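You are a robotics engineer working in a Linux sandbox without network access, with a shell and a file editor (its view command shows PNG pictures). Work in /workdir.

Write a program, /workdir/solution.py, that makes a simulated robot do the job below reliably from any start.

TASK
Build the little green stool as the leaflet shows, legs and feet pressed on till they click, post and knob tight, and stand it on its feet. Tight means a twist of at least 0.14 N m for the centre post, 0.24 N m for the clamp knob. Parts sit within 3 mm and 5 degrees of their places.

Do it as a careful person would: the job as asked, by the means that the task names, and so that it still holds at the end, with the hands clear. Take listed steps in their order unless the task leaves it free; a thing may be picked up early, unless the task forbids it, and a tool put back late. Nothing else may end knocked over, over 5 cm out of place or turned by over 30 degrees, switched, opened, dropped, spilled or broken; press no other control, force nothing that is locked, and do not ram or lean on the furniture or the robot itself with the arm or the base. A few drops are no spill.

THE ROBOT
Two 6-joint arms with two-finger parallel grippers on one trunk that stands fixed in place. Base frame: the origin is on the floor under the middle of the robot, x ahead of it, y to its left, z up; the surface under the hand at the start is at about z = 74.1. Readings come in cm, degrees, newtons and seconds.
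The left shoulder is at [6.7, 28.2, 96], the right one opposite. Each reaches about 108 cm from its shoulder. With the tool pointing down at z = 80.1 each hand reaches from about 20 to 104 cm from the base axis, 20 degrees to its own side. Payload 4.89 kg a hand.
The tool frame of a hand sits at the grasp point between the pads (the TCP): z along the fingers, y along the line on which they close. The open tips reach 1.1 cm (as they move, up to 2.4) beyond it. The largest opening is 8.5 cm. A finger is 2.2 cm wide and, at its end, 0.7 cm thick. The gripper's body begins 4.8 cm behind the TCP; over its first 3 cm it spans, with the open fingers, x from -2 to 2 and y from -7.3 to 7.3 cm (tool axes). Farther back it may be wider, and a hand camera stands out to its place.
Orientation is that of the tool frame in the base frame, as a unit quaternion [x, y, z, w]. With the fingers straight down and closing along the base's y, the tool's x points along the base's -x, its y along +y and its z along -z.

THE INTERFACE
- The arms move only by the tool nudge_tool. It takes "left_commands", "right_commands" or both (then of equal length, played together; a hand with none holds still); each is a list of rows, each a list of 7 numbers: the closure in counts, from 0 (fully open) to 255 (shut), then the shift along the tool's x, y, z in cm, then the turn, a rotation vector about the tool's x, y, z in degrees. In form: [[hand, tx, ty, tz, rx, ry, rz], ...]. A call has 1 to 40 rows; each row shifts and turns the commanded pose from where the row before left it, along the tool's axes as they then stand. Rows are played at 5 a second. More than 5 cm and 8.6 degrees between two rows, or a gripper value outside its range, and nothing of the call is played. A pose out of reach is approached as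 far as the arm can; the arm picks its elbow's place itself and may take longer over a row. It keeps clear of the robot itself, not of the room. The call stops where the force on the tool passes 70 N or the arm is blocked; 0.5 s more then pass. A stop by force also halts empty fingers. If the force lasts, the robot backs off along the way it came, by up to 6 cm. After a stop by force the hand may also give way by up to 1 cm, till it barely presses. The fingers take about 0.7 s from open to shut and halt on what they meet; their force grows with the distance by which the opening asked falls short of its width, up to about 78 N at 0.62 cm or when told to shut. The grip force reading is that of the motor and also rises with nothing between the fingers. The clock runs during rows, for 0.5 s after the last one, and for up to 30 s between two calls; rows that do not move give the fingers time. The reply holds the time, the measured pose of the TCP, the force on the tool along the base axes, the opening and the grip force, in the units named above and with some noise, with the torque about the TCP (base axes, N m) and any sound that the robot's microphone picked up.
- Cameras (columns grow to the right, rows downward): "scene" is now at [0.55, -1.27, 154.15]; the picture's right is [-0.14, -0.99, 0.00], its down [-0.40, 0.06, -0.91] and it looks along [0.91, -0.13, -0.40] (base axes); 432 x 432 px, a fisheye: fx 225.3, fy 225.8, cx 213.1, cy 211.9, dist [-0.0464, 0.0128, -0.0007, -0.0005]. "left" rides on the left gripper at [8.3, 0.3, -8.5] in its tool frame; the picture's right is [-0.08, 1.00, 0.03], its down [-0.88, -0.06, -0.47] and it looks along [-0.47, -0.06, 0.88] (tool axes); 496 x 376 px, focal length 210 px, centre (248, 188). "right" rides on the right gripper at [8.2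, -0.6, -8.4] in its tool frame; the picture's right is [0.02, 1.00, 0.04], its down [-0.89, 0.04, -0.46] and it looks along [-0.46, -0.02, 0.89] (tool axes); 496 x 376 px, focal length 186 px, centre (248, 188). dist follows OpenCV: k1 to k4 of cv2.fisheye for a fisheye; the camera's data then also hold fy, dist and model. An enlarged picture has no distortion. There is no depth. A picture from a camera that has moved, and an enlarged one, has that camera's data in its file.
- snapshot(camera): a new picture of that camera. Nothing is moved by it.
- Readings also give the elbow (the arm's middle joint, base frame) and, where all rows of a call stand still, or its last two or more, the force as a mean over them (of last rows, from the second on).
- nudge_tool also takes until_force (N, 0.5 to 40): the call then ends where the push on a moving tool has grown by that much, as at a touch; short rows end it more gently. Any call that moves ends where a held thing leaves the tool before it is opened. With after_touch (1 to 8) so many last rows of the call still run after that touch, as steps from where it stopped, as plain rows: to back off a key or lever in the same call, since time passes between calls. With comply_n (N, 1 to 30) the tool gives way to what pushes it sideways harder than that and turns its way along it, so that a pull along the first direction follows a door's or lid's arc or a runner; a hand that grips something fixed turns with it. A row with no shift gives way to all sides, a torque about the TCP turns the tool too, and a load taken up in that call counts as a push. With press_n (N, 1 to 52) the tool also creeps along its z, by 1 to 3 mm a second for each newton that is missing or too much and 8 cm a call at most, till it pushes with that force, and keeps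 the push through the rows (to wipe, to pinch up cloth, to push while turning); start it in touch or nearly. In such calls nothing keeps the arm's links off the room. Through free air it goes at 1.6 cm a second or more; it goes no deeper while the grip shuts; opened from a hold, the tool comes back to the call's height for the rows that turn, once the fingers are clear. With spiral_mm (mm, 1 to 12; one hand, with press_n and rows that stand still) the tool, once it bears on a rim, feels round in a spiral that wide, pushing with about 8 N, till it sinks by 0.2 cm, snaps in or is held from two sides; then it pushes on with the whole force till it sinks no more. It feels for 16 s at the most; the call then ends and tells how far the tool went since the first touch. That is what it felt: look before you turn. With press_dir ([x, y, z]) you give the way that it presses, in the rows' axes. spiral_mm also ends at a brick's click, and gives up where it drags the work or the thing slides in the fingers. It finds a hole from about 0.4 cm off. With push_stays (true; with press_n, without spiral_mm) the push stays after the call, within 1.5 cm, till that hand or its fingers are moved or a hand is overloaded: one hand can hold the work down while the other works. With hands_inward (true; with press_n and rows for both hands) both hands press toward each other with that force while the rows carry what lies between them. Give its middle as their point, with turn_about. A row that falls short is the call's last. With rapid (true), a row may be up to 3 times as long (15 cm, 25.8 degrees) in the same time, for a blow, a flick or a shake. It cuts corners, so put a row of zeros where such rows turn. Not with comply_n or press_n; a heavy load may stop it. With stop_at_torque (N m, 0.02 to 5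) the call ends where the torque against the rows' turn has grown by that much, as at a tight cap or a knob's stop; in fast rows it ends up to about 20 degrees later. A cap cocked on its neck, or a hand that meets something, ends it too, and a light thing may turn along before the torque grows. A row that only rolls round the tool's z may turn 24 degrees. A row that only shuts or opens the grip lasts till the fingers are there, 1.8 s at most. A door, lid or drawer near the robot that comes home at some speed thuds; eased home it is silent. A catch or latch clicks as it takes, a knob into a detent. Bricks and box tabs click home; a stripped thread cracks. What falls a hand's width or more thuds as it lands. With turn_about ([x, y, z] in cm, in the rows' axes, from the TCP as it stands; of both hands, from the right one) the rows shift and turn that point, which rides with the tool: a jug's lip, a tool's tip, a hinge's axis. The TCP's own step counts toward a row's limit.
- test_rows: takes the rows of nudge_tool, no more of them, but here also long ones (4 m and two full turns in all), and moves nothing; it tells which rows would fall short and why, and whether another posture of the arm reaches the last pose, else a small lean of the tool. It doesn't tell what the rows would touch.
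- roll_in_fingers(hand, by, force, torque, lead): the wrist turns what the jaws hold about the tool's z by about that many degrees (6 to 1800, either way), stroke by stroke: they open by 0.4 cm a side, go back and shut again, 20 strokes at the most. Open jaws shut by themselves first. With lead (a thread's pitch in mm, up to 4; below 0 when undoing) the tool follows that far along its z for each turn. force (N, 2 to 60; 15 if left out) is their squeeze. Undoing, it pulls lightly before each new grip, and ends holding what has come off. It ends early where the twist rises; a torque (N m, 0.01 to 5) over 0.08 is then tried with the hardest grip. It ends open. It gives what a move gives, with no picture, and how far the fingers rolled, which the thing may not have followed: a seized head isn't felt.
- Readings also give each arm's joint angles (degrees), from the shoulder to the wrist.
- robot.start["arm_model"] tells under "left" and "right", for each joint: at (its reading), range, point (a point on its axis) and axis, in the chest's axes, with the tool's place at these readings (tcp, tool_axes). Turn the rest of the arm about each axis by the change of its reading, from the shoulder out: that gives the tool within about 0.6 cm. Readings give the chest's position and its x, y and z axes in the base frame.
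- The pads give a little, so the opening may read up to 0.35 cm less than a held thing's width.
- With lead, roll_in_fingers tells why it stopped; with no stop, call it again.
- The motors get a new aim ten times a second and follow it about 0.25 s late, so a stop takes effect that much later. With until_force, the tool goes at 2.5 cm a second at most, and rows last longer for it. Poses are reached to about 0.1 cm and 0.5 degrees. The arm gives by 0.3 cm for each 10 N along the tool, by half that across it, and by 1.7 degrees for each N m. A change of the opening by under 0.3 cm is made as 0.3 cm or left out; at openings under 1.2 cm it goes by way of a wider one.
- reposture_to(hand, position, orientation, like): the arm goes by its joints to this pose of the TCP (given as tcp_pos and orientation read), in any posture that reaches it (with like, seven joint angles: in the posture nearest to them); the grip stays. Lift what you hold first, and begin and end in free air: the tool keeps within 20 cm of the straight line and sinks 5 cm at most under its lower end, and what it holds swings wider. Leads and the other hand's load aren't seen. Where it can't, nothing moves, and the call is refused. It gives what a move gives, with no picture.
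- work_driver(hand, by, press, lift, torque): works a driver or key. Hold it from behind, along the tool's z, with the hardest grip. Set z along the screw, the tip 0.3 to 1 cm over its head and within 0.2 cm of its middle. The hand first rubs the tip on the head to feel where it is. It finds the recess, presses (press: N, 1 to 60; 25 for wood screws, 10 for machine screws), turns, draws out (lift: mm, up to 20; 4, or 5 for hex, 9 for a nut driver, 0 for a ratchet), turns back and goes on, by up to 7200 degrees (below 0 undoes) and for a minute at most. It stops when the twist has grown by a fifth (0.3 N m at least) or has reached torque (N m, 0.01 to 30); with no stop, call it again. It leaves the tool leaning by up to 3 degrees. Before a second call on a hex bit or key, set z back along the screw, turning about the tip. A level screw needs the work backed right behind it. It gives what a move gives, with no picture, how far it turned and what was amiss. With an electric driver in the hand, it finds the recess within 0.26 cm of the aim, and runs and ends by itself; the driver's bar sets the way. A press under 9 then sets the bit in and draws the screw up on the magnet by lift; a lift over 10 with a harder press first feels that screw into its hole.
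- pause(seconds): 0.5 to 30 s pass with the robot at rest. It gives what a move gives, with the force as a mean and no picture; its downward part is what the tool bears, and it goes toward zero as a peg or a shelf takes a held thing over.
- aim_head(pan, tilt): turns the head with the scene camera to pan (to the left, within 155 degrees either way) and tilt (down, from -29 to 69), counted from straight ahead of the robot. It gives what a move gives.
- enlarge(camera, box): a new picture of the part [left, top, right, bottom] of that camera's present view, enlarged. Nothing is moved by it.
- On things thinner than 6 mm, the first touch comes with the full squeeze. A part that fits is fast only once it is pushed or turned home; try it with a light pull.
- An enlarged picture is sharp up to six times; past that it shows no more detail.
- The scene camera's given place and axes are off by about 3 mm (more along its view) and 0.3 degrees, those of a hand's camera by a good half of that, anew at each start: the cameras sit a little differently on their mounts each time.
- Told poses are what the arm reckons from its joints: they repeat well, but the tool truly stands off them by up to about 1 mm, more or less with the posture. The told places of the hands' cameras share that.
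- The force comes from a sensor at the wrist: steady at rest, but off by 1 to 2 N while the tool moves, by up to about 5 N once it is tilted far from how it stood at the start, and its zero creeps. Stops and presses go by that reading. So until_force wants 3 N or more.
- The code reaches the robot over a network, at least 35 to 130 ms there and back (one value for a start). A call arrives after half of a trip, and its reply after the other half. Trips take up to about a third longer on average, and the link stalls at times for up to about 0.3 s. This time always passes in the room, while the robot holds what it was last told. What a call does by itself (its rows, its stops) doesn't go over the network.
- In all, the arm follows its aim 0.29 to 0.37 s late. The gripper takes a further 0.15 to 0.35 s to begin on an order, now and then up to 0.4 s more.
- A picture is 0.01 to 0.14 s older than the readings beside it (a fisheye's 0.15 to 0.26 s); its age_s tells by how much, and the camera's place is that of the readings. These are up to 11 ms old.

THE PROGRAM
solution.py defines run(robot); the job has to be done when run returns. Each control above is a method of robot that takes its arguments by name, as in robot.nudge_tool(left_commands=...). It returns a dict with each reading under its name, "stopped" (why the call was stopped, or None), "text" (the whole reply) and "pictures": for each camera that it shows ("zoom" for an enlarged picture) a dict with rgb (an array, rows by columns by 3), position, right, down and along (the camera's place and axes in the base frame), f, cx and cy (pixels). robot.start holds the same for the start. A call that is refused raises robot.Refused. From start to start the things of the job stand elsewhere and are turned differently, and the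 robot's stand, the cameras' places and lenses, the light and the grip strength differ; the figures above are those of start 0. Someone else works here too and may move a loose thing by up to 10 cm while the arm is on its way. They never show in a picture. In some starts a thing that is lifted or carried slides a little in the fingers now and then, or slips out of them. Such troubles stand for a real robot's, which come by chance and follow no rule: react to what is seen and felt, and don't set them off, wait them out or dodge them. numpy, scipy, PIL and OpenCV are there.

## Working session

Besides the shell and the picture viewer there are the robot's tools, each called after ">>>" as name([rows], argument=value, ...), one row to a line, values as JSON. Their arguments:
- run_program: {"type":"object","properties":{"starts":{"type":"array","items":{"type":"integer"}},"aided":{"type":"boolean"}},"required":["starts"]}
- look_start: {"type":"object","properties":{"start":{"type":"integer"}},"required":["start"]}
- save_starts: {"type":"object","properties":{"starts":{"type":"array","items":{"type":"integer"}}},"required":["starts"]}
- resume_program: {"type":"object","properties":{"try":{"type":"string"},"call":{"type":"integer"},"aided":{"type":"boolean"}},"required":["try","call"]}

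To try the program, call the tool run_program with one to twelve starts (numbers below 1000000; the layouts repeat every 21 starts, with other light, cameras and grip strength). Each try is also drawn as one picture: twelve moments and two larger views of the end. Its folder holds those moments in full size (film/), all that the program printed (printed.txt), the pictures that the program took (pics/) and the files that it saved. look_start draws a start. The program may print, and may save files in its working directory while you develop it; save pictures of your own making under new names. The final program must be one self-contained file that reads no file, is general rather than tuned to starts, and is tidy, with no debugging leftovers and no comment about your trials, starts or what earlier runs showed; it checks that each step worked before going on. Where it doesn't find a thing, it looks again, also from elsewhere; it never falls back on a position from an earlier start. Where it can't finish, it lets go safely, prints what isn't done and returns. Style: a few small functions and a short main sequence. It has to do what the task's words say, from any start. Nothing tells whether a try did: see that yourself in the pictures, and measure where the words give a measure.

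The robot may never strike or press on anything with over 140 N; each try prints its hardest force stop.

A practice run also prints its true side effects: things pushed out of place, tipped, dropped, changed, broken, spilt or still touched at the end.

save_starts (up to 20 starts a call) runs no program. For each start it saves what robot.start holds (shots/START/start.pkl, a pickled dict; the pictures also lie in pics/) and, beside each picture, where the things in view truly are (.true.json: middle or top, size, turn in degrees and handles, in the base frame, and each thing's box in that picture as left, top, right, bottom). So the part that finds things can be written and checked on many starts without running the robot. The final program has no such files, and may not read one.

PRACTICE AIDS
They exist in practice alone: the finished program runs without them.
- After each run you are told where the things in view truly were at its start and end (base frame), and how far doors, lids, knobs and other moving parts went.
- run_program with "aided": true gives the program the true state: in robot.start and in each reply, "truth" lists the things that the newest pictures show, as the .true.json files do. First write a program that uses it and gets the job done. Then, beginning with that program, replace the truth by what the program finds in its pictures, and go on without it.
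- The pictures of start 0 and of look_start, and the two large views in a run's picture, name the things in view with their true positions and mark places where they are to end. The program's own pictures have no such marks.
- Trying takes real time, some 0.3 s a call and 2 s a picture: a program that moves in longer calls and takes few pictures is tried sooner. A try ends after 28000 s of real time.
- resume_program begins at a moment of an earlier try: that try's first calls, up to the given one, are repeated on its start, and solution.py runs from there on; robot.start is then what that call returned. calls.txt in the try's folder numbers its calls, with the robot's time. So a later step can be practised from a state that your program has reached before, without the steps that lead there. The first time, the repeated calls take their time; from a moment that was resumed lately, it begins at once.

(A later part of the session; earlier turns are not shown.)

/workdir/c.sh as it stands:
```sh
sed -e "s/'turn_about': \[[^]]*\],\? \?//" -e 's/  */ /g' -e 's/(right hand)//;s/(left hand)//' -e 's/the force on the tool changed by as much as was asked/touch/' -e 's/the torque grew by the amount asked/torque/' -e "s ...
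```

```bash
cd /workdir && sed -n 30,135p runs/020_start45/log.txt | sh c.sh 190
```

```text
 seat [ 87.2 -12.32 75.52] ax[0. 0. 1.] q0.84 ERR[ 0.1 -0.02 0.02] tilt0/0 yaw0.6 
 brace [ 90.44 -47.83 75.79] ax[ 0.02 -0. 1. ] q0.84 ERR[ 0.14 -0.13 0.09] tilt1/0 yaw0.4 
 leg [77.48 18.18 75.72] ax[ 0.05 1. -0.01] q0.96 ERR[ 0.08 0.08 -0.28] tilt90/90 
 leg [84.74 32.31 74.9 ] ax[-1. -0.07 -0.01] q0.91 ERR[ 0.04 0.11 -0.3 ] tilt91/90 
 leg [106.5 12.57 74.77] ax[-0.9 -0.44 -0. ] q0.86 ERR[ 0.3 0.07 -0.43] tilt90/90 
 leg [92.11 13.1 81.31] ax[-0.03 0. 1. ] q0.73 ERR[ 0.31 0.1 -0.29] tilt2/0 
 post [78.74 -1.97 74.85] ax[-0.68 -0.73 0. ] q0.76 ERR[ 0.19 0.04 -0.15] tilt90/90 
 knob [70.52 21.61 75.19] ax[ 0. -0.01 1. ] q0.96 ERR[-0.08 0.01 -0.21] tilt1/0 
 foot [ 67.57 -46.21 75.58] ax[ 0.04 -0.01 1. ] q0.91 ERR[ 0.17 -0.11 -0.02] tilt3/0 
 foot [ 69.02 -35.52 75.43] ax[-0.05 0.03 1. ] q0.83 ERR[ 0.02 -0.12 -0.17] tilt3/0 
 foot [ 75.92 -39.24 75.52] ax[ 0.05 -0.03 1. ] q0.90 ERR[ 0.12 -0.14 -0.08] tilt3/0 
 foot [ 75.09 -31.9 75.49] ax[ 0.06 -0.02 1. ] q0.90 ERR[ 0.09 -0.1 -0.11] tilt4/0
 #29 t47 L13 [47.99, 33.06, 119.96] F[0.4, 0.0, 0.5] Mz-0.01 op8.51/0 q7=-6
 #30 t51 R14 [76.78, -10.95, 82.14] F[-0.1, -0.2, 0.0] Mz0.0 op2.99/0 q7=14
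 #31 t54 {until_force: 5} R19 [76.91, -10.98, 79.75] F[-0.2, -0.4, 0.5] Mz0.02 op2.99/0 q7=14 stopped in row 15 : touch
 #32 t55 R3 [76.85, -11.04, 83.53] F[-0.6, 0.0, -0.3] Mz-0.01 op2.99/0 q7=14
 #33 t59 R14 [47.88, -33.09, 119.83] F[0.1, 0.3, 0.0] Mz0.0 op2.99/0 q7=-6
 #36 t62 L14 [79.16, 12.69, 108.03] F[0.1, -1.1, 0.6] Mz-0.01 op8.51/0 q7=-69 R14 [81.95, -36.17, 107.93] F[1.1, -0.5, -1.2] Mz-0.04 op8.51/0 q7=-88
SURVEY table 73.79 scale 0.998 
 seat [ 87.24 -12.32 75.61] ax[0. 0. 1.] q0.85 ERR[ 0.04 -0.02 0.11] tilt0/0 yaw0.8 
 brace [ 90.44 -47.8 75.88] ax[ 0.02 -0. 1. ] q0.84 ERR[ 0.14 -0.1 0.18] tilt1/0 yaw0.4 
 leg [77.48 18.16 75.76] ax[ 0.05 1. -0.01] q0.93 ERR[ 0.08 0.06 -0.24] tilt90/90 
 leg [84.74 32.29 74.91] ax[-1. -0.07 -0.01] q0.94 ERR[ 0.04 0.09 -0.29] tilt91/90 
 leg [106.54 12.52 74.77] ax[-0.9 -0.44 -0. ] q0.86 ERR[ 0.34 0.02 -0.43] tilt90/90 
 leg [92.02 13.07 81.42] ax[-0.04 -0. 1. ] q0.73 ERR[ 0.22 0.07 -0.18] tilt2/0 
 post [78.76 -2.02 74.93] ax[-0.69 -0.73 -0. ] q0.73 ERR[ 0.21 -0.01 -0.08] tilt90/90 
 knob [70.5 21.59 75.25] ax[-0.02 -0.01 1. ] q0.98 ERR[-0.1 -0.01 -0.15] tilt1/0 
 foot [ 67.59 -46.19 75.65] ax[ 0.05 -0.01 1. ] q0.91 ERR[ 0.19 -0.09 0.05] tilt3/0 
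 foot [ 75.91 -39.21 75.61] ax[ 0.06 -0.02 1. ] q0.93 ERR[ 0.11 -0.11 0.01] tilt4/0 
 foot [ 69.03 -35.5 75.49] ax[-0.05 0.05 1. ] q0.83 ERR[ 0.03 -0.1 -0.11] tilt4/0 
 foot [ 75.1 -31.89 75.55] ax[ 0.05 -0.04 1. ] q0.92 ERR[ 0.1 -0.09 -0.05] tilt4/0
== mount post real 82
GRASP right seat [ 76.93 -11.06 78.49] [ 0. 0. -1.] w5.8 held [-10.39 0. 4.71]
== pick post real 82
GRASP left post [79.15 -2.4 76.16] [ 0. 0. -1.] w4.3 held [3.49 0. 1.23]
 #39 t76 R14 [48.06, -32.97, 120.06] F[-0.3, 0.1, 0.2] Mz-0.01 op8.51/0 q7=-6
 #40 t79 L8 [74.72, 1.73, 92.9] F[0.7, 0.2, 0.6] Mz0.01 op6.51/0 q7=-113
 #42 t81 L8 [79.14, -2.47, 83.67] F[0.1, 0.5, 0.2] Mz0.02 op6.51/0 q7=-111
SEEN post [78.62 -1.89 75.03] ax[-0.68 -0.73 -0.03] q0.79 ERR[0.08 0.12 0. ] tilt91/90 q2 0.81
GRASP left post [79.48 -1.77 76.28] [ 0.02 0.02 -1. ] w4.3 held [ 2.8 -0. 1.23]
 #44 t87 L2 [79.39, -1.94, 83.79] F[-0.3, 0.2, -0.2] Mz-0.01 op4.32/0 q7=-111
 #45 t88 L3 [79.42, -1.83, 79.94] F[0.2, -0.4, 0.1] Mz0.01 op4.32/0 q7=-111
 #46 t91 {until_force: 5} L10 [79.51, -1.82, 77.38] F[-0.3, 1.1, 2.3] Mz-0.01 op4.32/0 q7=-111 stopped in row 10 : touch
 #47 t92 {until_force: 12} L4 [79.58, -1.87, 77.33] F[-0.5, 1.2, 3.1] Mz0.0 op4.37/0 q7=-111 stopped in row 4 : touch
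PRINT Mishap: the fingers met something beside the post.
== free_hands real 118
 #48 t94 L1 [79.43, -1.75, 77.19] F[0.7, 0.2, -0.2] Mz0.01 op6.23/0 q7=-111
 #49 t95 L4 [79.33, -1.85, 83.23] F[0.5, 0.2, -0.5] Mz-0.01 op6.23/0 q7=-111
 #50 t100 L22 [48.0, 33.11, 119.76] F[0.0, 0.0, -0.2] Mz0.01 op6.23/0 q7=-6
 #53 t103 L12 [69.99, 21.67, 112.0] F[0.2, -0.9, 0.5] Mz-0.01 op8.51/0 q7=-75 R12 [69.97, -46.31, 112.0] F[0.3, -0.6, -0.7] Mz0.01 op8.51/0 q7=-98
SURVEY table 73.79 scale 0.998 
 seat [ 87.19 -12.34 75.61] ax[0. 0. 1.] q0.79 ERR[-0.01 -0.04 0.11] tilt0/0 yaw0.7 
 brace [ 90.37 -47.76 75.94] ax[ 0.02 -0. 1. ] q0.85 ERR[ 0.07 -0.06 0.24] tilt1/0 yaw0.4 
 leg [77.52 18.17 75.72] ax[ 0.05 1. -0.01] q0.95 ERR[ 0.12 0.07 -0.28] tilt90/90 
 leg [84.84 32.31 74.78] ax[-1. -0.07 -0.02] q0.95 ERR[ 0.14 0.11 -0.42] tilt91/90 
 leg [106.46 12.5 74.92] ax[-0.9 -0.43 -0. ] q0.81 ERR[ 0.26 -0. -0.28] tilt90/90 
 leg [91.8 13.08 81.39] ax[0.05 0.01 1. ] q0.65 ERR[ 0. 0.08 -0.21] tilt3/0 
 post [78.72 -2.03 75.03] ax[-0.69 -0.73 0.02] q0.67 ERR[ 0.17 -0.02 0.04] tilt89/90 
 knob [70.53 21.56 75.23] ax[-0.01 -0.05 1. ] q0.89 ERR[-0.07 -0.04 -0.17] tilt3/0 
 foot [ 67.64 -46.25 75.58] ax[-0.01 -0.03 1. ] q0.91 ERR[ 0.24 -0.15 -0.02] tilt2/0 
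 foot [ 69.03 -35.52 75.48] ax[-0.07 0.04 1. ] q0.84 ERR[ 0.03 -0.12 -0.12] tilt4/0 
 foot [ 75.88 -39.23 75.61] ax[-0.02 -0.04 1. ] q0.87 ERR[ 0.08 -0.13 0.01] tilt3/0 
 foot [ 75.07 -31.88 75.56] ax[-0.01 -0.02 1. ] q0.87 ERR[ 0.07 -0.08 -0.04] tilt1/0
== mount post real 133
GRASP right seat [ 76.88 -11.06 78.49] [ 0. 0. -1.] w5.8 held [-10.39 0. 4.71]
== pick post real 133
GRASP left post [78.18 -3.41 76.29] [-0.01 -0.01 -1. ] w4.3 held [ 4.89 -0. 1.23]
 #56 t115 R12 [48.02, -33.01, 119.94] F[0.2, -0.2, -0.3] Mz0.01 op8.51/0 q7=-6
 #57 t118 L10 [74.01, 1.01, 92.67] F[0.4, 0.3, 0.4] Mz0.0 op6.51/0 q7=-112
 #59 t120 L8 [78.33, -3.36, 83.75] F[0.3, 0.3, 1.1] Mz0.02 op6.51/0 q7=-110
SEEN post [78.62 -1.88 75.08] ax[-0.68 -0.73 -0.03] q0.81 ERR[0.07 0.12 0.06] tilt91/90 q2 0.83
GRASP left post [78.05 -3.3 76.28] [ 0.02 0.02 -1. ] w4.3 held [4.89 0. 1.23]
 #61 t127 L2 [77.88, -3.44, 83.82] F[0.2, 0.2, 0.2] Mz0.0 op4.32/0 q7=-110
 #62 t128 L3 [78.03, -3.31, 79.99] F[-0.3, 0.3, 0.5] Mz0.0 op4.32/0 q7=-110
 #63 t131 {until_force: 5} L10 [78.0, -3.36, 76.37] F[-0.4, 0.6, 2.9] Mz0.01 op4.32/0 q7=-109
 #64 t137 L1 [78.05, -3.38, 76.52] F[-1.3, 0.2, 4.7] Mz0.1 op2.92/30 q7=-109
 #65 t138 L5 [77.94, -3.32, 80.15] F[0.5, -0.1, -2.6] Mz-0.02 op2.97/30 q7=-109
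LOAD post [79.13 -1.95 79.67] ax[-0.67 -0.7 -0.24] q0.65 ERR[0.5 0.28 0.74] tilt104/90 held [ 5.21 -0.03 -0.22] [-0.98 -0.01 0.22]
== hand_over real 179
 #68 t142 L16 [83.92, 11.87, 95.86] F[2.2, -1.9, 5.7] Mz-0.57 op2.97/30 q7=-93
 #69 t146 R15 [83.52, 3.23, 101.91] F[-0.3, 1.1, 1.8] Mz-0.09 op4.32/0 q7=16
LOAD post [83.84 11.87 93.81] ax[-0.03 -0.7 0.71] q0.57 ERR[ 0.12 0.41 -0.11] tilt45/40 held [ 5.04 -0.12 0.78] [-0.99 -0.01 0.11]
 #73 t147 R3 [83.59, 5.79, 100.02] F[-0.2, 1.5, 1.5] Mz-0.07 op4.32/0 q7=19
 #74 t150 {until_force: 8} R12 [83.76, 7.82, 97.91] F[-0.8, 1.1, 1.6] Mz-0.15 op4.32/0 q7=21 stopped in row 9 : touch
PRINT Mishap: the hands did not meet as planned.
== free_hands real 202
 #75 t151 R1 [83.71, 7.84, 97.93] F[-0.7, 1.2, 1.2] Mz-0.12 op6.12/0 q7=20
 #76 t152 R4 [83.53, 3.62, 102.17] F[-0.6, 1.0, 1.3] Mz-0.1 op6.12/0 q7=16
 #77 t156 L16 [47.95, 32.99, 119.86] F[0.8, 0.3, -3.1] Mz-0.01 op2.97/30 q7=-6 R16 [48.1, -33.1, 120.07] F[0.1, -0.1, -0.2] Mz0.0 op6.12/0 q7=-6 heard: thud
```

```bash
cd /workdir && sed -n 340,470p runs/020_start45/log.txt | sh c.sh 170; ls runs/020_start45 | tr '\n' ' '
```

```text
 #212 t400 R14 [78.02, -28.48, 92.46] F[-0.2, -0.3, -0.1] Mz0.0 op6.55/0 q7=-2
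 #214 t402 R5 [77.76, -22.46, 85.97] F[-0.2, -0.5, 0.8] Mz0.02 op6.55/0 q7=3
SEEN seat [ 85.05 -15.05 75.62] ax[-0. -0. 1.] q0.69 ERR[ 0.15 0.05 -0.28] tilt0/2 yaw0.3 q2 0.71
GRASP right seat [ 78.81 -23.36 78.51] [ 0. 0. -1.] w5.8 held [-7.35 7.35 4.71]
 #216 t403 R2 [78.84, -23.44, 86.03] F[0.2, 0.1, 0.0] Mz0.01 op5.84/0 q7=-4
 #217 t404 R3 [78.82, -23.32, 82.16] F[0.2, -0.5, 0.2] Mz0.01 op5.84/0 q7=-4
 #218 t407 {until_force: 5} R10 [78.82, -23.34, 78.95] F[0.2, 0.0, 1.0] Mz0.01 op5.84/0 q7=-4 stopped in row 10 : touch
 #219 t409 R1 [78.87, -23.3, 79.27] F[-1.3, 2.1, 8.2] Mz0.01 op4.05/30 q7=-4
 #220 t411 R5 [78.83, -23.35, 82.92] F[-0.2, -0.9, -1.9] Mz0.03 op4.0/29 q7=-4
== set_down real 628
 #221 t413 R7 [68.03, -17.44, 81.44] F[0.1, -0.4, -0.5] Mz0.07 op3.8/30 q7=0
 #222 t417 {until_force: 7} R17 [68.13, -17.43, 78.78] F[0.2, -0.7, -0.4] Mz0.02 op3.8/30 q7=0 stopped in row 17 : touch
 #223 t419 R1 [68.07, -17.48, 78.77] F[0.0, -0.5, 0.3] Mz0.03 op5.68/0 q7=0
 #224 t420 R4 [68.05, -17.46, 83.74] F[-0.3, 0.0, -0.2] Mz0.02 op5.68/0 q7=0
== pick leg real 644
GRASP left leg [81.59 39.78 86.24] [ 0. -0.01 -1. ] w4.8 held [ 0. 0. 12.04]
 #225 t424 R14 [47.85, -33.1, 119.92] F[0.0, 0.0, -0.5] Mz0.01 op5.68/0 q7=-6
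 #226 t427 L12 [81.55, 45.89, 100.23] F[-0.1, -0.2, 0.1] Mz0.01 op6.51/0 q7=-14
 #228 t429 L5 [81.55, 39.79, 93.77] F[0.8, 0.3, 0.2] Mz0.0 op6.51/0 q7=-8
SEEN leg [81.83 39.62 81.55] ax[-0.02 0.01 1. ] q0.69 ERR[ 0.13 -0.18 -0.05] tilt2/0 q2 0.70
GRASP left leg [81.71 39.67 86.4 ] [ 0.02 -0.01 -1. ] w4.8 held [-0. 0. 12.04]
 #230 t430 L2 [81.54, 39.81, 93.86] F[0.7, 0.2, 0.0] Mz0.01 op4.83/0 q7=-9
 #231 t431 L2 [81.57, 39.71, 91.89] F[0.2, 0.2, -0.1] Mz0.01 op4.83/0 q7=-8
 #232 t434 {until_force: 5} L14 [81.7, 39.67, 86.46] F[0.3, -0.5, 0.1] Mz0.0 op4.83/0 q7=-9
 #233 t436 L1 [81.67, 39.68, 86.39] F[-0.5, 0.1, 0.5] Mz0.0 op2.37/30 q7=-9
 #234 t437 L5 [81.69, 39.66, 90.45] F[0.0, 0.1, -0.9] Mz-0.03 op2.37/30 q7=-9
LOAD leg [81.58 39.64 85.61] ax[0.02 0. 1. ] q0.86 ERR[-0.12 -0.06 -0.09] tilt1/0 held [ 0.56 0.03 12.01] [-0.04 -0. -1. ]
== line_up real 664
 #237 t442 L18 [80.28, -0.51, 91.03] F[-0.1, -0.1, -0.2] Mz-0.01 op2.37/30 q7=81
LOAD leg [80.32 -0.42 86.14] ax[-0.01 -0.02 1. ] q0.81 ERR[ 0.02 -0.02 -0.16] tilt1/1 held [ 0.2 0.04 12.08] [-0.02 -0. -1. ]
SEAT seat [ 75.85 -10.56 75.59] ax[-0. -0. 1.] q0.73 ERR[ 0.05 -0.06 0.09] tilt0/0 yaw0.5
PRINT Mishap: there is no way to fit the leg.
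== free_hands real 673
 #242 t446 L16 [47.96, 32.91, 120.19] F[0.1, -0.5, -1.1] Mz-0.01 op2.37/30 q7=-6
 #245 t449 L14 [79.18, 12.65, 108.01] F[-0.2, -1.8, 0.2] Mz-0.04 op2.37/30 q7=-69 R14 [82.02, -36.29, 107.96] F[0.7, -1.2, -0.9] Mz0.01 op8.51/0 q7=-88
SURVEY table 73.79 scale 0.998 
 seat [ 75.66 -10.5 75.59] ax[-0. -0. 1.] q0.60 ERR[-0.14 -0. 0.09] tilt0/0 yaw0.4 
 brace [ 90.4 -47.77 75.93] ax[ 0.02 -0. 1. ] q0.83 ERR[ 0.1 -0.07 0.23] tilt1/0 yaw0.4 
 leg [67.89 34.38 75.76] ax[-0.63 0.78 -0. ] q0.94 ERR[-0.01 -0.02 -0.24] tilt90/90 
 foot [ 67.57 -46.15 75.71] ax[ 0.04 -0.02 1. ] q0.90 ERR[ 0.07 -0.05 0.11] tilt3/0 
 foot [ 75.9 -39.19 75.65] ax[ 0.06 -0.03 1. ] q0.92 ERR[ 0.1 -0.09 0.05] tilt4/0 
 foot [ 69.01 -35.46 75.56] ax[-0.07 0.03 1. ] q0.82 ERR[ 0.01 -0.06 -0.04] tilt5/0 
 foot [ 75.1 -31.86 75.6 ] ax[ 0.05 -0.03 1. ] q0.91 ERR[ 0.1 -0.06 -0. ] tilt4/0
== mount leg real 688
LOAD leg [ 79.2 14.97 103.38] ax[-0. -0.42 0.91] q0.86 ERR[ 0. 0.27 -0.32] tilt25/26 held [ 0.37 0.03 12.34] [-0.02 -0. -1. ]
== line_up real 692
 #250 t456 R14 [47.95, -32.88, 120.01] F[-0.2, -0.3, -0.1] Mz0.01 op8.51/0 q7=-6
 #251 t460 L18 [71.62, -0.74, 91.32] F[-0.1, 0.1, -0.1] Mz0.0 op2.37/30 q7=131
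LOAD leg [71.65 -0.73 86.19] ax[-0.02 0.07 1. ] q0.76 ERR[ 0.05 0.07 -0.41] tilt4/1 held [ 0.42 0.03 12.17] [-0.05 -0. -1. ]
SEAT seat [ 75.87 -10.52 75.58] ax[-0. -0. 1.] q0.75 ERR[ 0.07 -0.02 0.08] tilt0/0 yaw0.6
 #256 t462 L2 [71.93, -1.11, 90.24] F[0.3, -0.3, 0.4] Mz0.01 op2.37/30 q7=132
 #257 t463 L2 [71.94, -1.11, 90.25] F[0.4, -0.5, 0.3] Mz0.01 op2.37/30 q7=132
HOME [71.89 -1.11 86.39]
 #258 t467 {until_force: 5} L17 [71.94, -1.07, 86.25] F[0.3, -0.2, 1.3] Mz0.01 op2.37/29 q7=132
 #259 t469 {press_n: 30} L8 [71.93, -1.1, 85.73] F[-1.5, 0.6, 26.2] Mz0.07 op2.37/30 q7=132 heard: snap
 #260 t470 L4 [71.96, -1.1, 85.72] F[0.2, 0.0, 3.7] Mz0.16 op2.37/30 q7=132
 #261 t472 L1 [71.93, -1.09, 85.6] F[0.2, -0.2, 0.4] Mz0.0 op4.23/0 q7=132
 #262 t473 L4 [71.88, -1.1, 89.66] F[0.4, -0.4, -0.2] Mz-0.01 op4.23/0 q7=132
== mount leg real 717
== pick leg real 717
GRASP left leg [69.71 32.16 76.78] [ 0. -0. -1.] w4.8 held [4.31 0. 1.01]
 #263 t476 L10 [65.11, 28.5, 92.25] F[0.3, -0.2, 0.1] Mz-0.01 op6.51/0 q7=129
 #265 t478 L5 [69.76, 32.08, 84.27] F[0.4, -0.1, 0.6] Mz0.0 op6.51/0 q7=126
SEEN leg [68.03 34.24 76.07] ax[-0.63 0.78 -0.01] q0.78 ERR[ 0.13 -0.16 0.07] tilt90/90 q2 0.83
GRASP left leg [69.83 32. 77.11] [ 0.01 -0.01 -1. ] w4.8 held [ 4.31 -0. 1.01]
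 #267 t479 L2 [69.76, 32.09, 84.59] F[0.1, 0.3, 0.2] Mz-0.02 op4.83/0 q7=126
 #268 t480 L3 [69.84, 31.99, 80.9] F[0.4, 0.2, 0.4] Mz0.0 op4.83/0 q7=126
 #269 t482 {until_force: 5} L10 [69.81, 31.96, 78.85] F[0.0, -0.4, 1.0] Mz0.0 op4.81/0 q7=126 stopped in row 8 : touch
 #270 t484 {until_force: 12} L6 [69.88, 32.0, 78.81] F[0.4, -1.2, 3.6] Mz0.0 op4.83/0 q7=126 stopped in row 4 : touch
PRINT Mishap: the fingers met something beside the leg.
== free_hands real 730
 #271 t485 L1 [69.8, 31.96, 78.67] F[0.4, -0.1, 0.3] Mz0.0 op6.65/0 q7=126
 #272 t487 L5 [69.78, 32.07, 84.68] F[0.3, 0.4, -0.4] Mz-0.01 op6.65/0 q7=126
 #273 t490 L16 [48.04, 32.96, 120.04] F[0.2, 0.2, 0.4] Mz0.0 op6.65/0 q7=-6
 #276 t494 L12 [69.98, 21.73, 111.91] F[0.0, -1.1, 0.7] Mz-0.02 op8.51/0 q7=-74 R12 [70.0, -46.29, 111.95] F[0.5, -0.6, -1.0] Mz0.01 op8.51/0 q7=-98
SURVEY table 73.79 scale 0.998 
 seat [ 75.61 -10.47 75.58] ax[-0. -0. 1.] q0.62 ERR[-0.19 0.03 0.08] tilt0/0 yaw-0.5 
 brace [ 90.42 -47.78 75.91] ax[ 0.02 -0. 1. ] q0.85 ERR[ 0.12 -0.08 0.21] tilt1/0 yaw0.3 
 leg [67.96 34.4 75.69] ax[-0.63 0.78 -0. ] q0.94 ERR[ 0.06 0. -0.31] tilt90/90 
 foot [ 69.07 -35.49 75.46] ax[-0.05 0.01 1. ] q0.85 ERR[ 0.07 -0.09 -0.14] tilt3/0 
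 foot [ 67.69 -46.23 75.54] ax[-0. -0.03 1. ] q0.91 ERR[ 0.19 -0.13 -0.06] tilt2/0 
 foot [ 75.94 -39.22 75.58] ax[-0.02 -0.05 1. ] q0.87 ERR[ 0.14 -0.12 -0.02] tilt3/0 
 foot [ 75.12 -31.85 75.56] ax[ 0.01 -0.01 1. ] q0.86 ERR[ 0.12 -0.05 -0.04] tilt0/0
== mount leg real 745
== pick leg real 745
GRASP left leg [67.96 34.4 76.7 ] [ 0. -0. -1.] w4.8 held [7.19 0. 1.01]
 #279 t500 R12 [48.02, -32.95, 119.89] F[-0.2, -0.6, 0.2] Mz0.02 op8.51/0 q7=-6
 #280 t504 L16 [63.3, 30.69, 93.58] F[0.2, -0.1, 0.7] Mz-0.01 op6.51/0 q7=127
 #282 t505 L5 [67.92, 34.39, 84.16] F[-0.4, 0.0, 0.3] Mz0.01 op6.51/0 q7=123
SEEN leg [67.96 34.32 76.1 ] ax[-0.63 0.78 -0.02] q0.81 ERR[ 0.06 -0.08 0.1 ] tilt91/90 q2 0.84
GRASP left leg [67.94 34.33 77.11] [ 0.01 -0.02 -1. ] w4.8 held [7.19 0. 1.01]
 #284 t507 L2 [67.9, 34.45, 84.64] F[0.4, 0.3, -0.4] Mz-0.02 op4.83/0 q7=123
 #285 t508 L3 [67.91, 34.44, 80.84] F[0.4, 0.2, 0.3] Mz0.0 op4.83/0 q7=122
 #286 t510 {until_force: 5} L10 [67.97, 34.39, 78.85] F[0.4, 0.6, 0.6] Mz-0.02 op4.83/0 q7=123 stopped in row 7 : touch
 #287 t511 {until_force: 12} L6 [68.0, 34.38, 78.84] F[0.7, -0.4, 2.0] Mz-0.03 op4.83/0 q7=123 stopped in row 4 : touch
PRINT Mishap: the fingers met something beside the leg.
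== free_hands real 764
 #288 t512 L1 [67.88, 34.39, 78.73] F[0.2, 0.5, 0.4] Mz0.0 op6.65/0 q7=123
 #289 t514 L5 [67.89, 34.41, 84.79] F[0.0, 0.2, 0.3] Mz-0.02 op6.65/0 q7=123
 #290 t518 L16 [47.98, 33.19, 120.02] F[0.3, -0.6, 0.0] Mz0.0 op6.65/0 q7=-7
 #293 t522 L14 [75.03, 10.01, 111.91] F[0.8, -0.4, 0.3] Mz0.03 op8.51/0 q7=-66 R14 [84.53, -29.65, 112.07] F[1.0, -0.7, -0.5] Mz-0.01 op8.51/0 q7=-83
calls.txt film film.png log.txt pics printed.txt solution.py state0004.pkl state0038.pkl state0047.pkl state0055.pkl state0111.pkl state0130.pkl state0138.pkl state0180.pkl state0211.pkl state0262.pkl state0270.pkl state0278.pkl state0287.pkl state0295.pkl state0304.pkl state0312.pkl state0321.pkl state0329.pkl state0338.pkl state0346.pkl state0356.pkl state0364.pkl state0373.pkl state0376.pkl v0028_survey.jpg v0038_survey.jpg v0043_seen.jpg v0055_survey.jpg v0060_seen.jpg v0067_load.jpg v0072_load.jpg v0082_survey.jpg v0084_load.jpg v0090_load.jpg v0111_survey.jpg v0116_seen.jpg v0138_survey.jpg v0143_seen.jpg v0150_load.jpg v0155_load.jpg v0162_load.jpg v0166_load.jpg v0168_seat.jpg v0177_fast.jpg v0215_seen.jpg v0229_seen.jpg v0236_load.jpg v0239_load.jpg v0241_seat.jpg v0247_survey.jpg v0249_load.jpg v0253_load.jpg v0255_seat.jpg v0266_seen.jpg v0278_survey.jpg v0283_seen.jpg v0295_survey.jpg v0300_seen.jpg v0312_survey.jpg v0317_seen.jpg v0329_survey.jpg v0334_seen.jpg v0346_survey.jpg v0352_seen.jpg v0364_survey.jpg v0369_seen.jpg 
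```

```bash
cd /workdir && echo "--- 5"; sed -n 64,82p runs/020_start5/log.txt | sh c.sh 170; sed -n 100,125p runs/020_start5/log.txt | sh c.sh 170;  echo "--- 27"; sed -n 325,450p runs/020_start27/log.txt | sh c.sh 170 | grep -v "^ foot\|^ knob\|^ brace"
```

```text
--- 5
 foot [ 73.04 -33.26 75.83] ax[0.08 0. 1. ] q0.87 ERR[-0.06 0.14 0.23] tilt5/0 
 foot [73.03 18.04 75.94] ax[0.06 0.11 0.99] q0.92 ERR[0.03 0.14 0.34] tilt7/0
== mount post real 85
GRASP left seat [66.62 5.84 78.55] [ 0. 0. -1.] w5.8 held [-10.3 0. 4.68]
== pick post real 85
GRASP left post [72.74 28.63 77.37] [-0. -0.02 -1. ] w4.3 held [1.18 0. 1.23]
 #40 t74 R13 [48.04, -33.08, 120.01] F[0.3, 1.0, -0.1] Mz0.04 op8.53/0 q7=-6
 #41 t78 L15 [66.77, 29.19, 91.45] F[-0.4, -0.1, 0.2] Mz0.0 op6.51/0 q7=85
 #43 t80 L5 [72.74, 28.75, 84.84] F[-0.3, -0.2, -0.2] Mz-0.02 op6.51/0 q7=85
SEEN post [72.66 31.15 75.69] ax[ 0.05 0.99 -0.13] q0.55 ERR[-0.09 0.18 -0.24] tilt98/90 q2 0.54
GRASP left post [72.56 29.05 77.22] [-0.01 -0.13 -0.99] w4.3 held [1.18 0. 1.23]
 #45 t83 L2 [72.68, 30.09, 84.72] F[-0.7, -0.1, -0.7] Mz0.0 op4.33/0 q7=83
 #46 t84 L3 [72.49, 29.48, 80.86] F[-0.1, 0.2, -0.3] Mz-0.01 op4.33/0 q7=84
 #47 t86 {until_force: 5} L10 [72.59, 29.25, 78.52] F[-0.7, -0.2, 0.0] Mz0.01 op4.33/0 q7=84 stopped in row 8 : touch
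 #48 t88 {until_force: 12} L5 [72.6, 29.23, 78.48] F[-0.6, 0.1, 1.1] Mz-0.01 op4.33/0 q7=84 stopped in row 5 : touch
PRINT Mishap: the fingers met something beside the post.
== free_hands real 109
 foot [ 70.08 -20.52 75.77] ax[ 0.02 -0.04 1. ] q0.89 ERR[0.08 0.08 0.17] tilt3/0 
 foot [ 71.57 -40.34 75.65] ax[-0.02 -0.01 1. ] q0.85 ERR[0.07 0.06 0.05] tilt2/0 
 foot [ 73.1 -33.32 75.71] ax[-0.08 -0.08 0.99] q0.90 ERR[-0. 0.08 0.11] tilt6/0 
 foot [73.54 18.14 75.95] ax[0.01 0.15 0.99] q0.87 ERR[0.04 0.14 0.35] tilt9/0
== mount post real 122
GRASP left seat [66.62 5.81 78.55] [ 0. 0. -1.] w5.8 held [-10.3 0. 4.68]
== pick post real 122
GRASP left post [72.56 30.38 77.69] [-0.05 -0.4 -0.91] w4.3 held [ 1.95 -0. 2.28]
 #57 t106 R11 [47.93, -32.98, 119.95] F[0.2, 0.8, -0.2] Mz0.0 op8.53/0 q7=-6
 #58 t111 L17 [67.23, 36.86, 90.52] F[-0.1, -0.3, -0.4] Mz-0.01 op6.51/0 q7=64
 #60 t112 L5 [72.95, 33.32, 84.49] F[-0.7, -0.5, -1.1] Mz0.03 op6.51/0 q7=69
SEEN post [72.92 30.88 75.86] ax[0.03 1. 0. ] q0.80 ERR[-0.15 -0.18 0.06] tilt90/90 q2 0.84
GRASP left post [72.58 30.2 77.55] [-0.14 0. -0.99] w4.3 held [ 2.77 -0. 1.63]
 #62 t118 L7 [73.59, 30.18, 85.01] F[-0.2, 0.7, -1.1] Mz0.01 op4.33/0 q7=87
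 #63 t119 L3 [73.08, 30.18, 81.16] F[-0.2, 0.6, -0.7] Mz0.01 op4.33/0 q7=87
 #64 t122 {until_force: 5} L10 [72.63, 30.17, 77.62] F[0.0, 0.0, 0.1] Mz0.02 op4.33/0 q7=87
 #65 t124 L1 [72.58, 30.16, 77.89] F[-1.8, -0.1, 5.8] Mz0.0 op2.56/72 q7=87
 #66 t126 L5 [72.55, 30.23, 81.6] F[-0.3, -0.2, -1.7] Mz-0.03 op2.56/73 q7=87
LOAD post [72.29 30.96 79.81] ax[ 0.03 1. -0.06] q0.86 ERR[-0.08 -0.21 0.26] tilt93/90 held [2.72 0.02 1.66] [-1. -0. 0.04]
== hand_over real 155
 #69 t130 L19 [84.0, 22.04, 83.78] F[-0.5, -0.3, -1.6] Mz0.08 op2.56/73 q7=-101
 #70 t135 R17 [84.3, 11.28, 91.45] F[-0.4, 1.5, -1.9] Mz0.03 op4.33/0 q7=22
--- 27
LOAD leg [86.85 11.97 93.62] ax[-0.01 -0.7 0.72] q0.85 ERR[-0.15 -0.03 0.02] tilt44/44 held [ 0.16 0.05 12.03] [-0.01 -0. -1. ]
== line_up real 567
 #237 t435 L15 [48.07, 32.99, 120.22] F[-0.2, -0.7, 0.7] Mz-0.02 op4.85/0 q7=-6
 #238 t439 R19 [80.3, -1.07, 91.74] F[0.4, 0.2, 0.3] Mz-0.01 op2.33/61 q7=-42
LOAD leg [80.31 -0.93 86.84] ax[ 0. -0.01 1. ] q0.86 ERR[ 0.01 -0.03 -0.26] tilt0/0 held [-0.02 0.06 12.15] [-0. -0. -1.]
SEAT seat [ 74.17 -10.16 76.37] ax[-0. 0. 1.] q0.60 ERR[-0.03 0.04 -0.13] tilt0/0 yaw0.2
 #243 t441 R2 [79.87, -1.4, 91.05] F[0.6, -0.1, 0.0] Mz0.0 op2.33/61 q7=-42
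 #244 t442 R2 [79.87, -1.39, 91.06] F[0.4, 0.2, -0.1] Mz0.0 op2.33/61 q7=-42
HOME [79.89 -1.42 87.13]
 #245 t446 {until_force: 5} R17 [79.91, -1.41, 87.15] F[0.3, 0.1, 1.4] Mz0.0 op2.33/61 q7=-42 stopped in row 17 : touch
 #246 t448 {press_n: 30} R8 [79.95, -1.4, 87.04] F[-5.2, -3.4, 29.9] Mz0.02 op2.35/61 q7=-42 heard: snap
 #247 t450 R4 [79.97, -1.38, 87.04] F[0.8, 0.4, 3.2] Mz-0.02 op2.33/61 q7=-42
 #248 t451 R1 [79.94, -1.38, 86.96] F[0.3, 0.2, 0.9] Mz-0.01 op4.08/0 q7=-42
 #249 t452 R4 [79.94, -1.39, 90.95] F[0.8, 0.1, 0.3] Mz-0.02 op4.08/0 q7=-42
== mount leg real 598
== pick leg real 598
PRINT Mishap: there is no way to take a leg.
== free_hands real 598
 #250 t454 R1 [79.94, -1.39, 90.94] F[0.8, 0.0, 0.5] Mz-0.02 op5.88/0 q7=-42
 #251 t456 R4 [79.92, -1.38, 97.01] F[0.2, 0.2, 0.5] Mz0.0 op5.88/0 q7=-42
 #252 t459 L15 [48.02, 32.99, 120.0] F[0.2, -0.8, 0.4] Mz0.0 op4.85/0 q7=-6 R15 [48.12, -33.1, 119.99] F[0.2, 0.4, 0.8] Mz-0.01 op5.88/0 q7=-6
 #255 t462 L11 [69.94, 23.37, 112.07] F[-0.6, -1.4, 0.3] Mz-0.1 op8.53/0 q7=-76 R11 [70.03, -44.65, 112.04] F[0.5, 0.2, 1.6] Mz0.0 op8.47/0 q7=-96
SURVEY table 74.59 scale 1.011 
 seat [74.36 -9.89 76.38] ax[-0. 0. 1.] q0.68 ERR[ 0.06 0.11 -0.12] tilt0/0 yaw0.3 
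 leg [104.72 10.46 76.42] ax[ 0.66 0.75 -0.02] q0.85 ERR[-0.28 -0.24 0.22] tilt91/90 
== mount leg real 612
== pick leg real 612
GRASP left leg [103.64 10.35 77.58] [ 0.68 0.07 -0.73] w7.8 held [-5.23 0. -3.46]
 #258 t468 R11 [47.95, -33.09, 120.01] F[0.2, 0.2, 0.2] Mz-0.01 op8.47/0 q7=-6
 #259 t472 L13 [93.48, 15.31, 94.19] F[0.7, -2.4, 1.3] Mz0.15 op7.85/0 q7=-166
 #261 t474 L9 [98.53, 9.76, 83.04] F[0.9, -2.4, 1.4] Mz0.16 op7.85/0 q7=-164
SEEN leg [105.12 10.76 76.22] ax[ 0.66 0.75 -0.01] q0.87 ERR[0.12 0.06 0.02] tilt91/90 q2 0.92
GRASP left leg [104.03 10.64 77.37] [ 0.68 0.08 -0.73] w7.8 held [-5.23 0. -3.46]
 #263 t476 L2 [98.9, 10.09, 82.8] F[0.7, -2.7, 1.5] Mz0.18 op7.85/0 q7=-164
 #264 t477 L3 [101.55, 10.33, 80.02] F[0.9, -2.7, 1.1] Mz0.18 op7.85/0 q7=-164
 #265 t480 {until_force: 5} L10 [104.01, 10.63, 77.48] F[0.5, -2.6, 1.7] Mz0.18 op7.85/0 q7=-164
 #266 t482 L1 [103.97, 10.68, 77.55] F[0.3, -1.4, 3.5] Mz0.28 op3.8/56 q7=-164
PRINT Mishap: the left hand missed the leg.
== free_hands real 633
 #267 t483 L1 [103.98, 10.58, 77.45] F[0.8, -2.4, 1.1] Mz0.17 op5.55/0 q7=-164
 #268 t484 L4 [99.87, 10.14, 81.81] F[0.7, -2.4, 1.3] Mz0.16 op5.55/0 q7=-164
 #269 t490 L25 [48.15, 32.88, 120.17] F[0.3, -0.5, 0.1] Mz0.0 op5.55/0 q7=-6
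 #272 t494 L13 [75.9, 11.16, 111.98] F[-0.9, -0.8, 0.8] Mz-0.11 op8.53/0 q7=-67 R13 [84.0, -28.16, 112.07] F[0.6, 0.4, 1.9] Mz-0.02 op8.47/0 q7=-82
SURVEY table 74.59 scale 1.011 
 seat [74.32 -9.97 76.39] ax[-0. 0. 1.] q0.71 ERR[ 0.02 0.03 -0.11] tilt0/0 yaw0.0 
 leg [104.45 10.65 76.22] ax[ 0.88 0.47 -0.01] q0.87 ERR[-0.25 -0.15 0.02] tilt90/90 
== mount leg real 648
== pick leg real 648
GRASP left leg [103.36 10.54 77.37] [ 0.69 0.07 -0.72] w6.4 held [-5.23 0. -3.47]
 #275 t500 R14 [48.07, -32.8, 120.05] F[0.3, 0.1, 0.7] Mz-0.01 op8.47/0 q7=-6
 #276 t504 L15 [93.1, 15.54, 94.36] F[0.6, -2.5, 1.3] Mz0.17 op6.53/0 q7=-167
 #278 t506 L9 [98.32, 10.02, 82.88] F[1.0, -2.4, 1.2] Mz0.16 op6.53/0 q7=-164
SEEN leg [104.75 10.9 76.2 ] ax[ 0.88 0.47 -0.01] q0.87 ERR[ 0.05 0.1 -0. ] tilt90/90 q2 0.94
GRASP left leg [103.66 10.79 77.34] [ 0.69 0.07 -0.72] w6.4 held [-5.23 0. -3.47]
 #280 t508 L2 [98.47, 10.22, 82.78] F[0.4, -2.6, 1.5] Mz0.17 op6.53/0 q7=-165
 #281 t509 L3 [101.11, 10.53, 79.96] F[0.7, -2.5, 1.2] Mz0.18 op6.53/0 q7=-165
 #282 t512 {until_force: 5} L10 [103.76, 10.77, 77.32] F[0.1, -2.6, 1.0] Mz0.18 op6.53/0 q7=-166
 #283 t514 L1 [103.74, 10.83, 77.37] F[0.0, -1.3, 1.0] Mz0.19 op3.67/57 q7=-166
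PRINT Mishap: the left hand missed the leg.
== free_hands real 664
 #284 t516 L1 [103.75, 10.78, 77.32] F[0.6, -2.6, 0.9] Mz0.18 op5.47/0 q7=-166
 #285 t517 L4 [99.62, 10.35, 81.72] F[0.6, -2.5, 1.3] Mz0.17 op5.47/0 q7=-165
 #286 t523 L25 [48.06, 32.76, 120.19] F[-0.1, -0.7, 0.5] Mz0.0 op5.47/0 q7=-6
 #289 t527 L14 [80.07, 14.07, 107.89] F[-0.8, -1.2, 0.7] Mz-0.1 op8.53/0 q7=-70 R14 [81.94, -34.68, 108.02] F[0.8, 0.2, 1.5] Mz-0.03 op8.47/0 q7=-87
SURVEY table 74.59 scale 1.011 
 seat [74.32 -9.9 76.4 ] ax[-0. 0. 1.] q0.68 ERR[ 0.02 0.1 -0.1 ] tilt0/0 yaw0.3 
 leg [104.41 10.89 76.18] ax[ 0.92 0.39 -0.01] q0.90 ERR[-0.09 -0.11 -0.02] tilt91/90 
== mount leg real 678
== pick leg real 678
GRASP left leg [99.28 8.74 77.49] [ 0.48 0.2 -0.85] w4.8 held [2.1 0. 0.16]
 #292 t533 R14 [48.04, -32.97, 120.12] F[0.8, 0.5, 0.6] Mz-0.01 op8.47/0 q7=-6
 #293 t537 L18 [90.24, 11.51, 94.58] F[0.1, -2.1, 1.2] Mz0.07 op6.53/0 q7=35
 #295 t540 L8 [95.79, 7.18, 83.95] F[0.2, -2.2, 1.6] Mz0.07 op6.53/0 q7=36
SEEN leg [104.38 10.95 76.04] ax[0.92 0.38 0.01] q0.84 ERR[-0.12 -0.05 -0.16] tilt90/90 q2 0.86
GRASP left leg [99.22 8.81 77.24] [ 0.5 0.21 -0.84] w4.8 held [2.1 0. 0.16]
 #297 t541 L2 [95.44, 7.31, 83.52] F[0.7, -2.2, 1.3] Mz0.09 op4.85/0 q7=36
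 #298 t542 L3 [97.38, 8.08, 80.32] F[0.5, -1.9, 1.3] Mz0.06 op4.85/0 q7=35
 #299 t545 {until_force: 5} L10 [99.25, 8.85, 77.29] F[0.0, -2.3, 1.0] Mz0.09 op4.85/0 q7=35
 #300 t547 L1 [99.25, 8.84, 77.28] F[-0.1, -2.5, 1.2] Mz0.1 op3.05/60 q7=35
 #301 t549 L5 [99.22, 8.81, 81.23] F[0.1, -2.0, 0.4] Mz0.05 op3.05/61 q7=35
LOAD leg [104.23 10.85 80.07] ax[ 0.92 0.38 -0. ] q0.89 ERR[-0.27 -0.15 -0.03] tilt90/90 held [ 2.12 -0.02 0.1 ] [-0.84 -0. 0.54]
== hand_over real 701
 #304 t554 L23 [92.11, 9.82, 97.61] F[1.5, -1.2, 0.8] Mz-0.1 op3.05/61 q7=-93
 #305 t558 R14 [92.09, -7.71, 105.86] F[0.9, -0.3, -0.6] Mz0.07 op4.8/0 q7=-1
```

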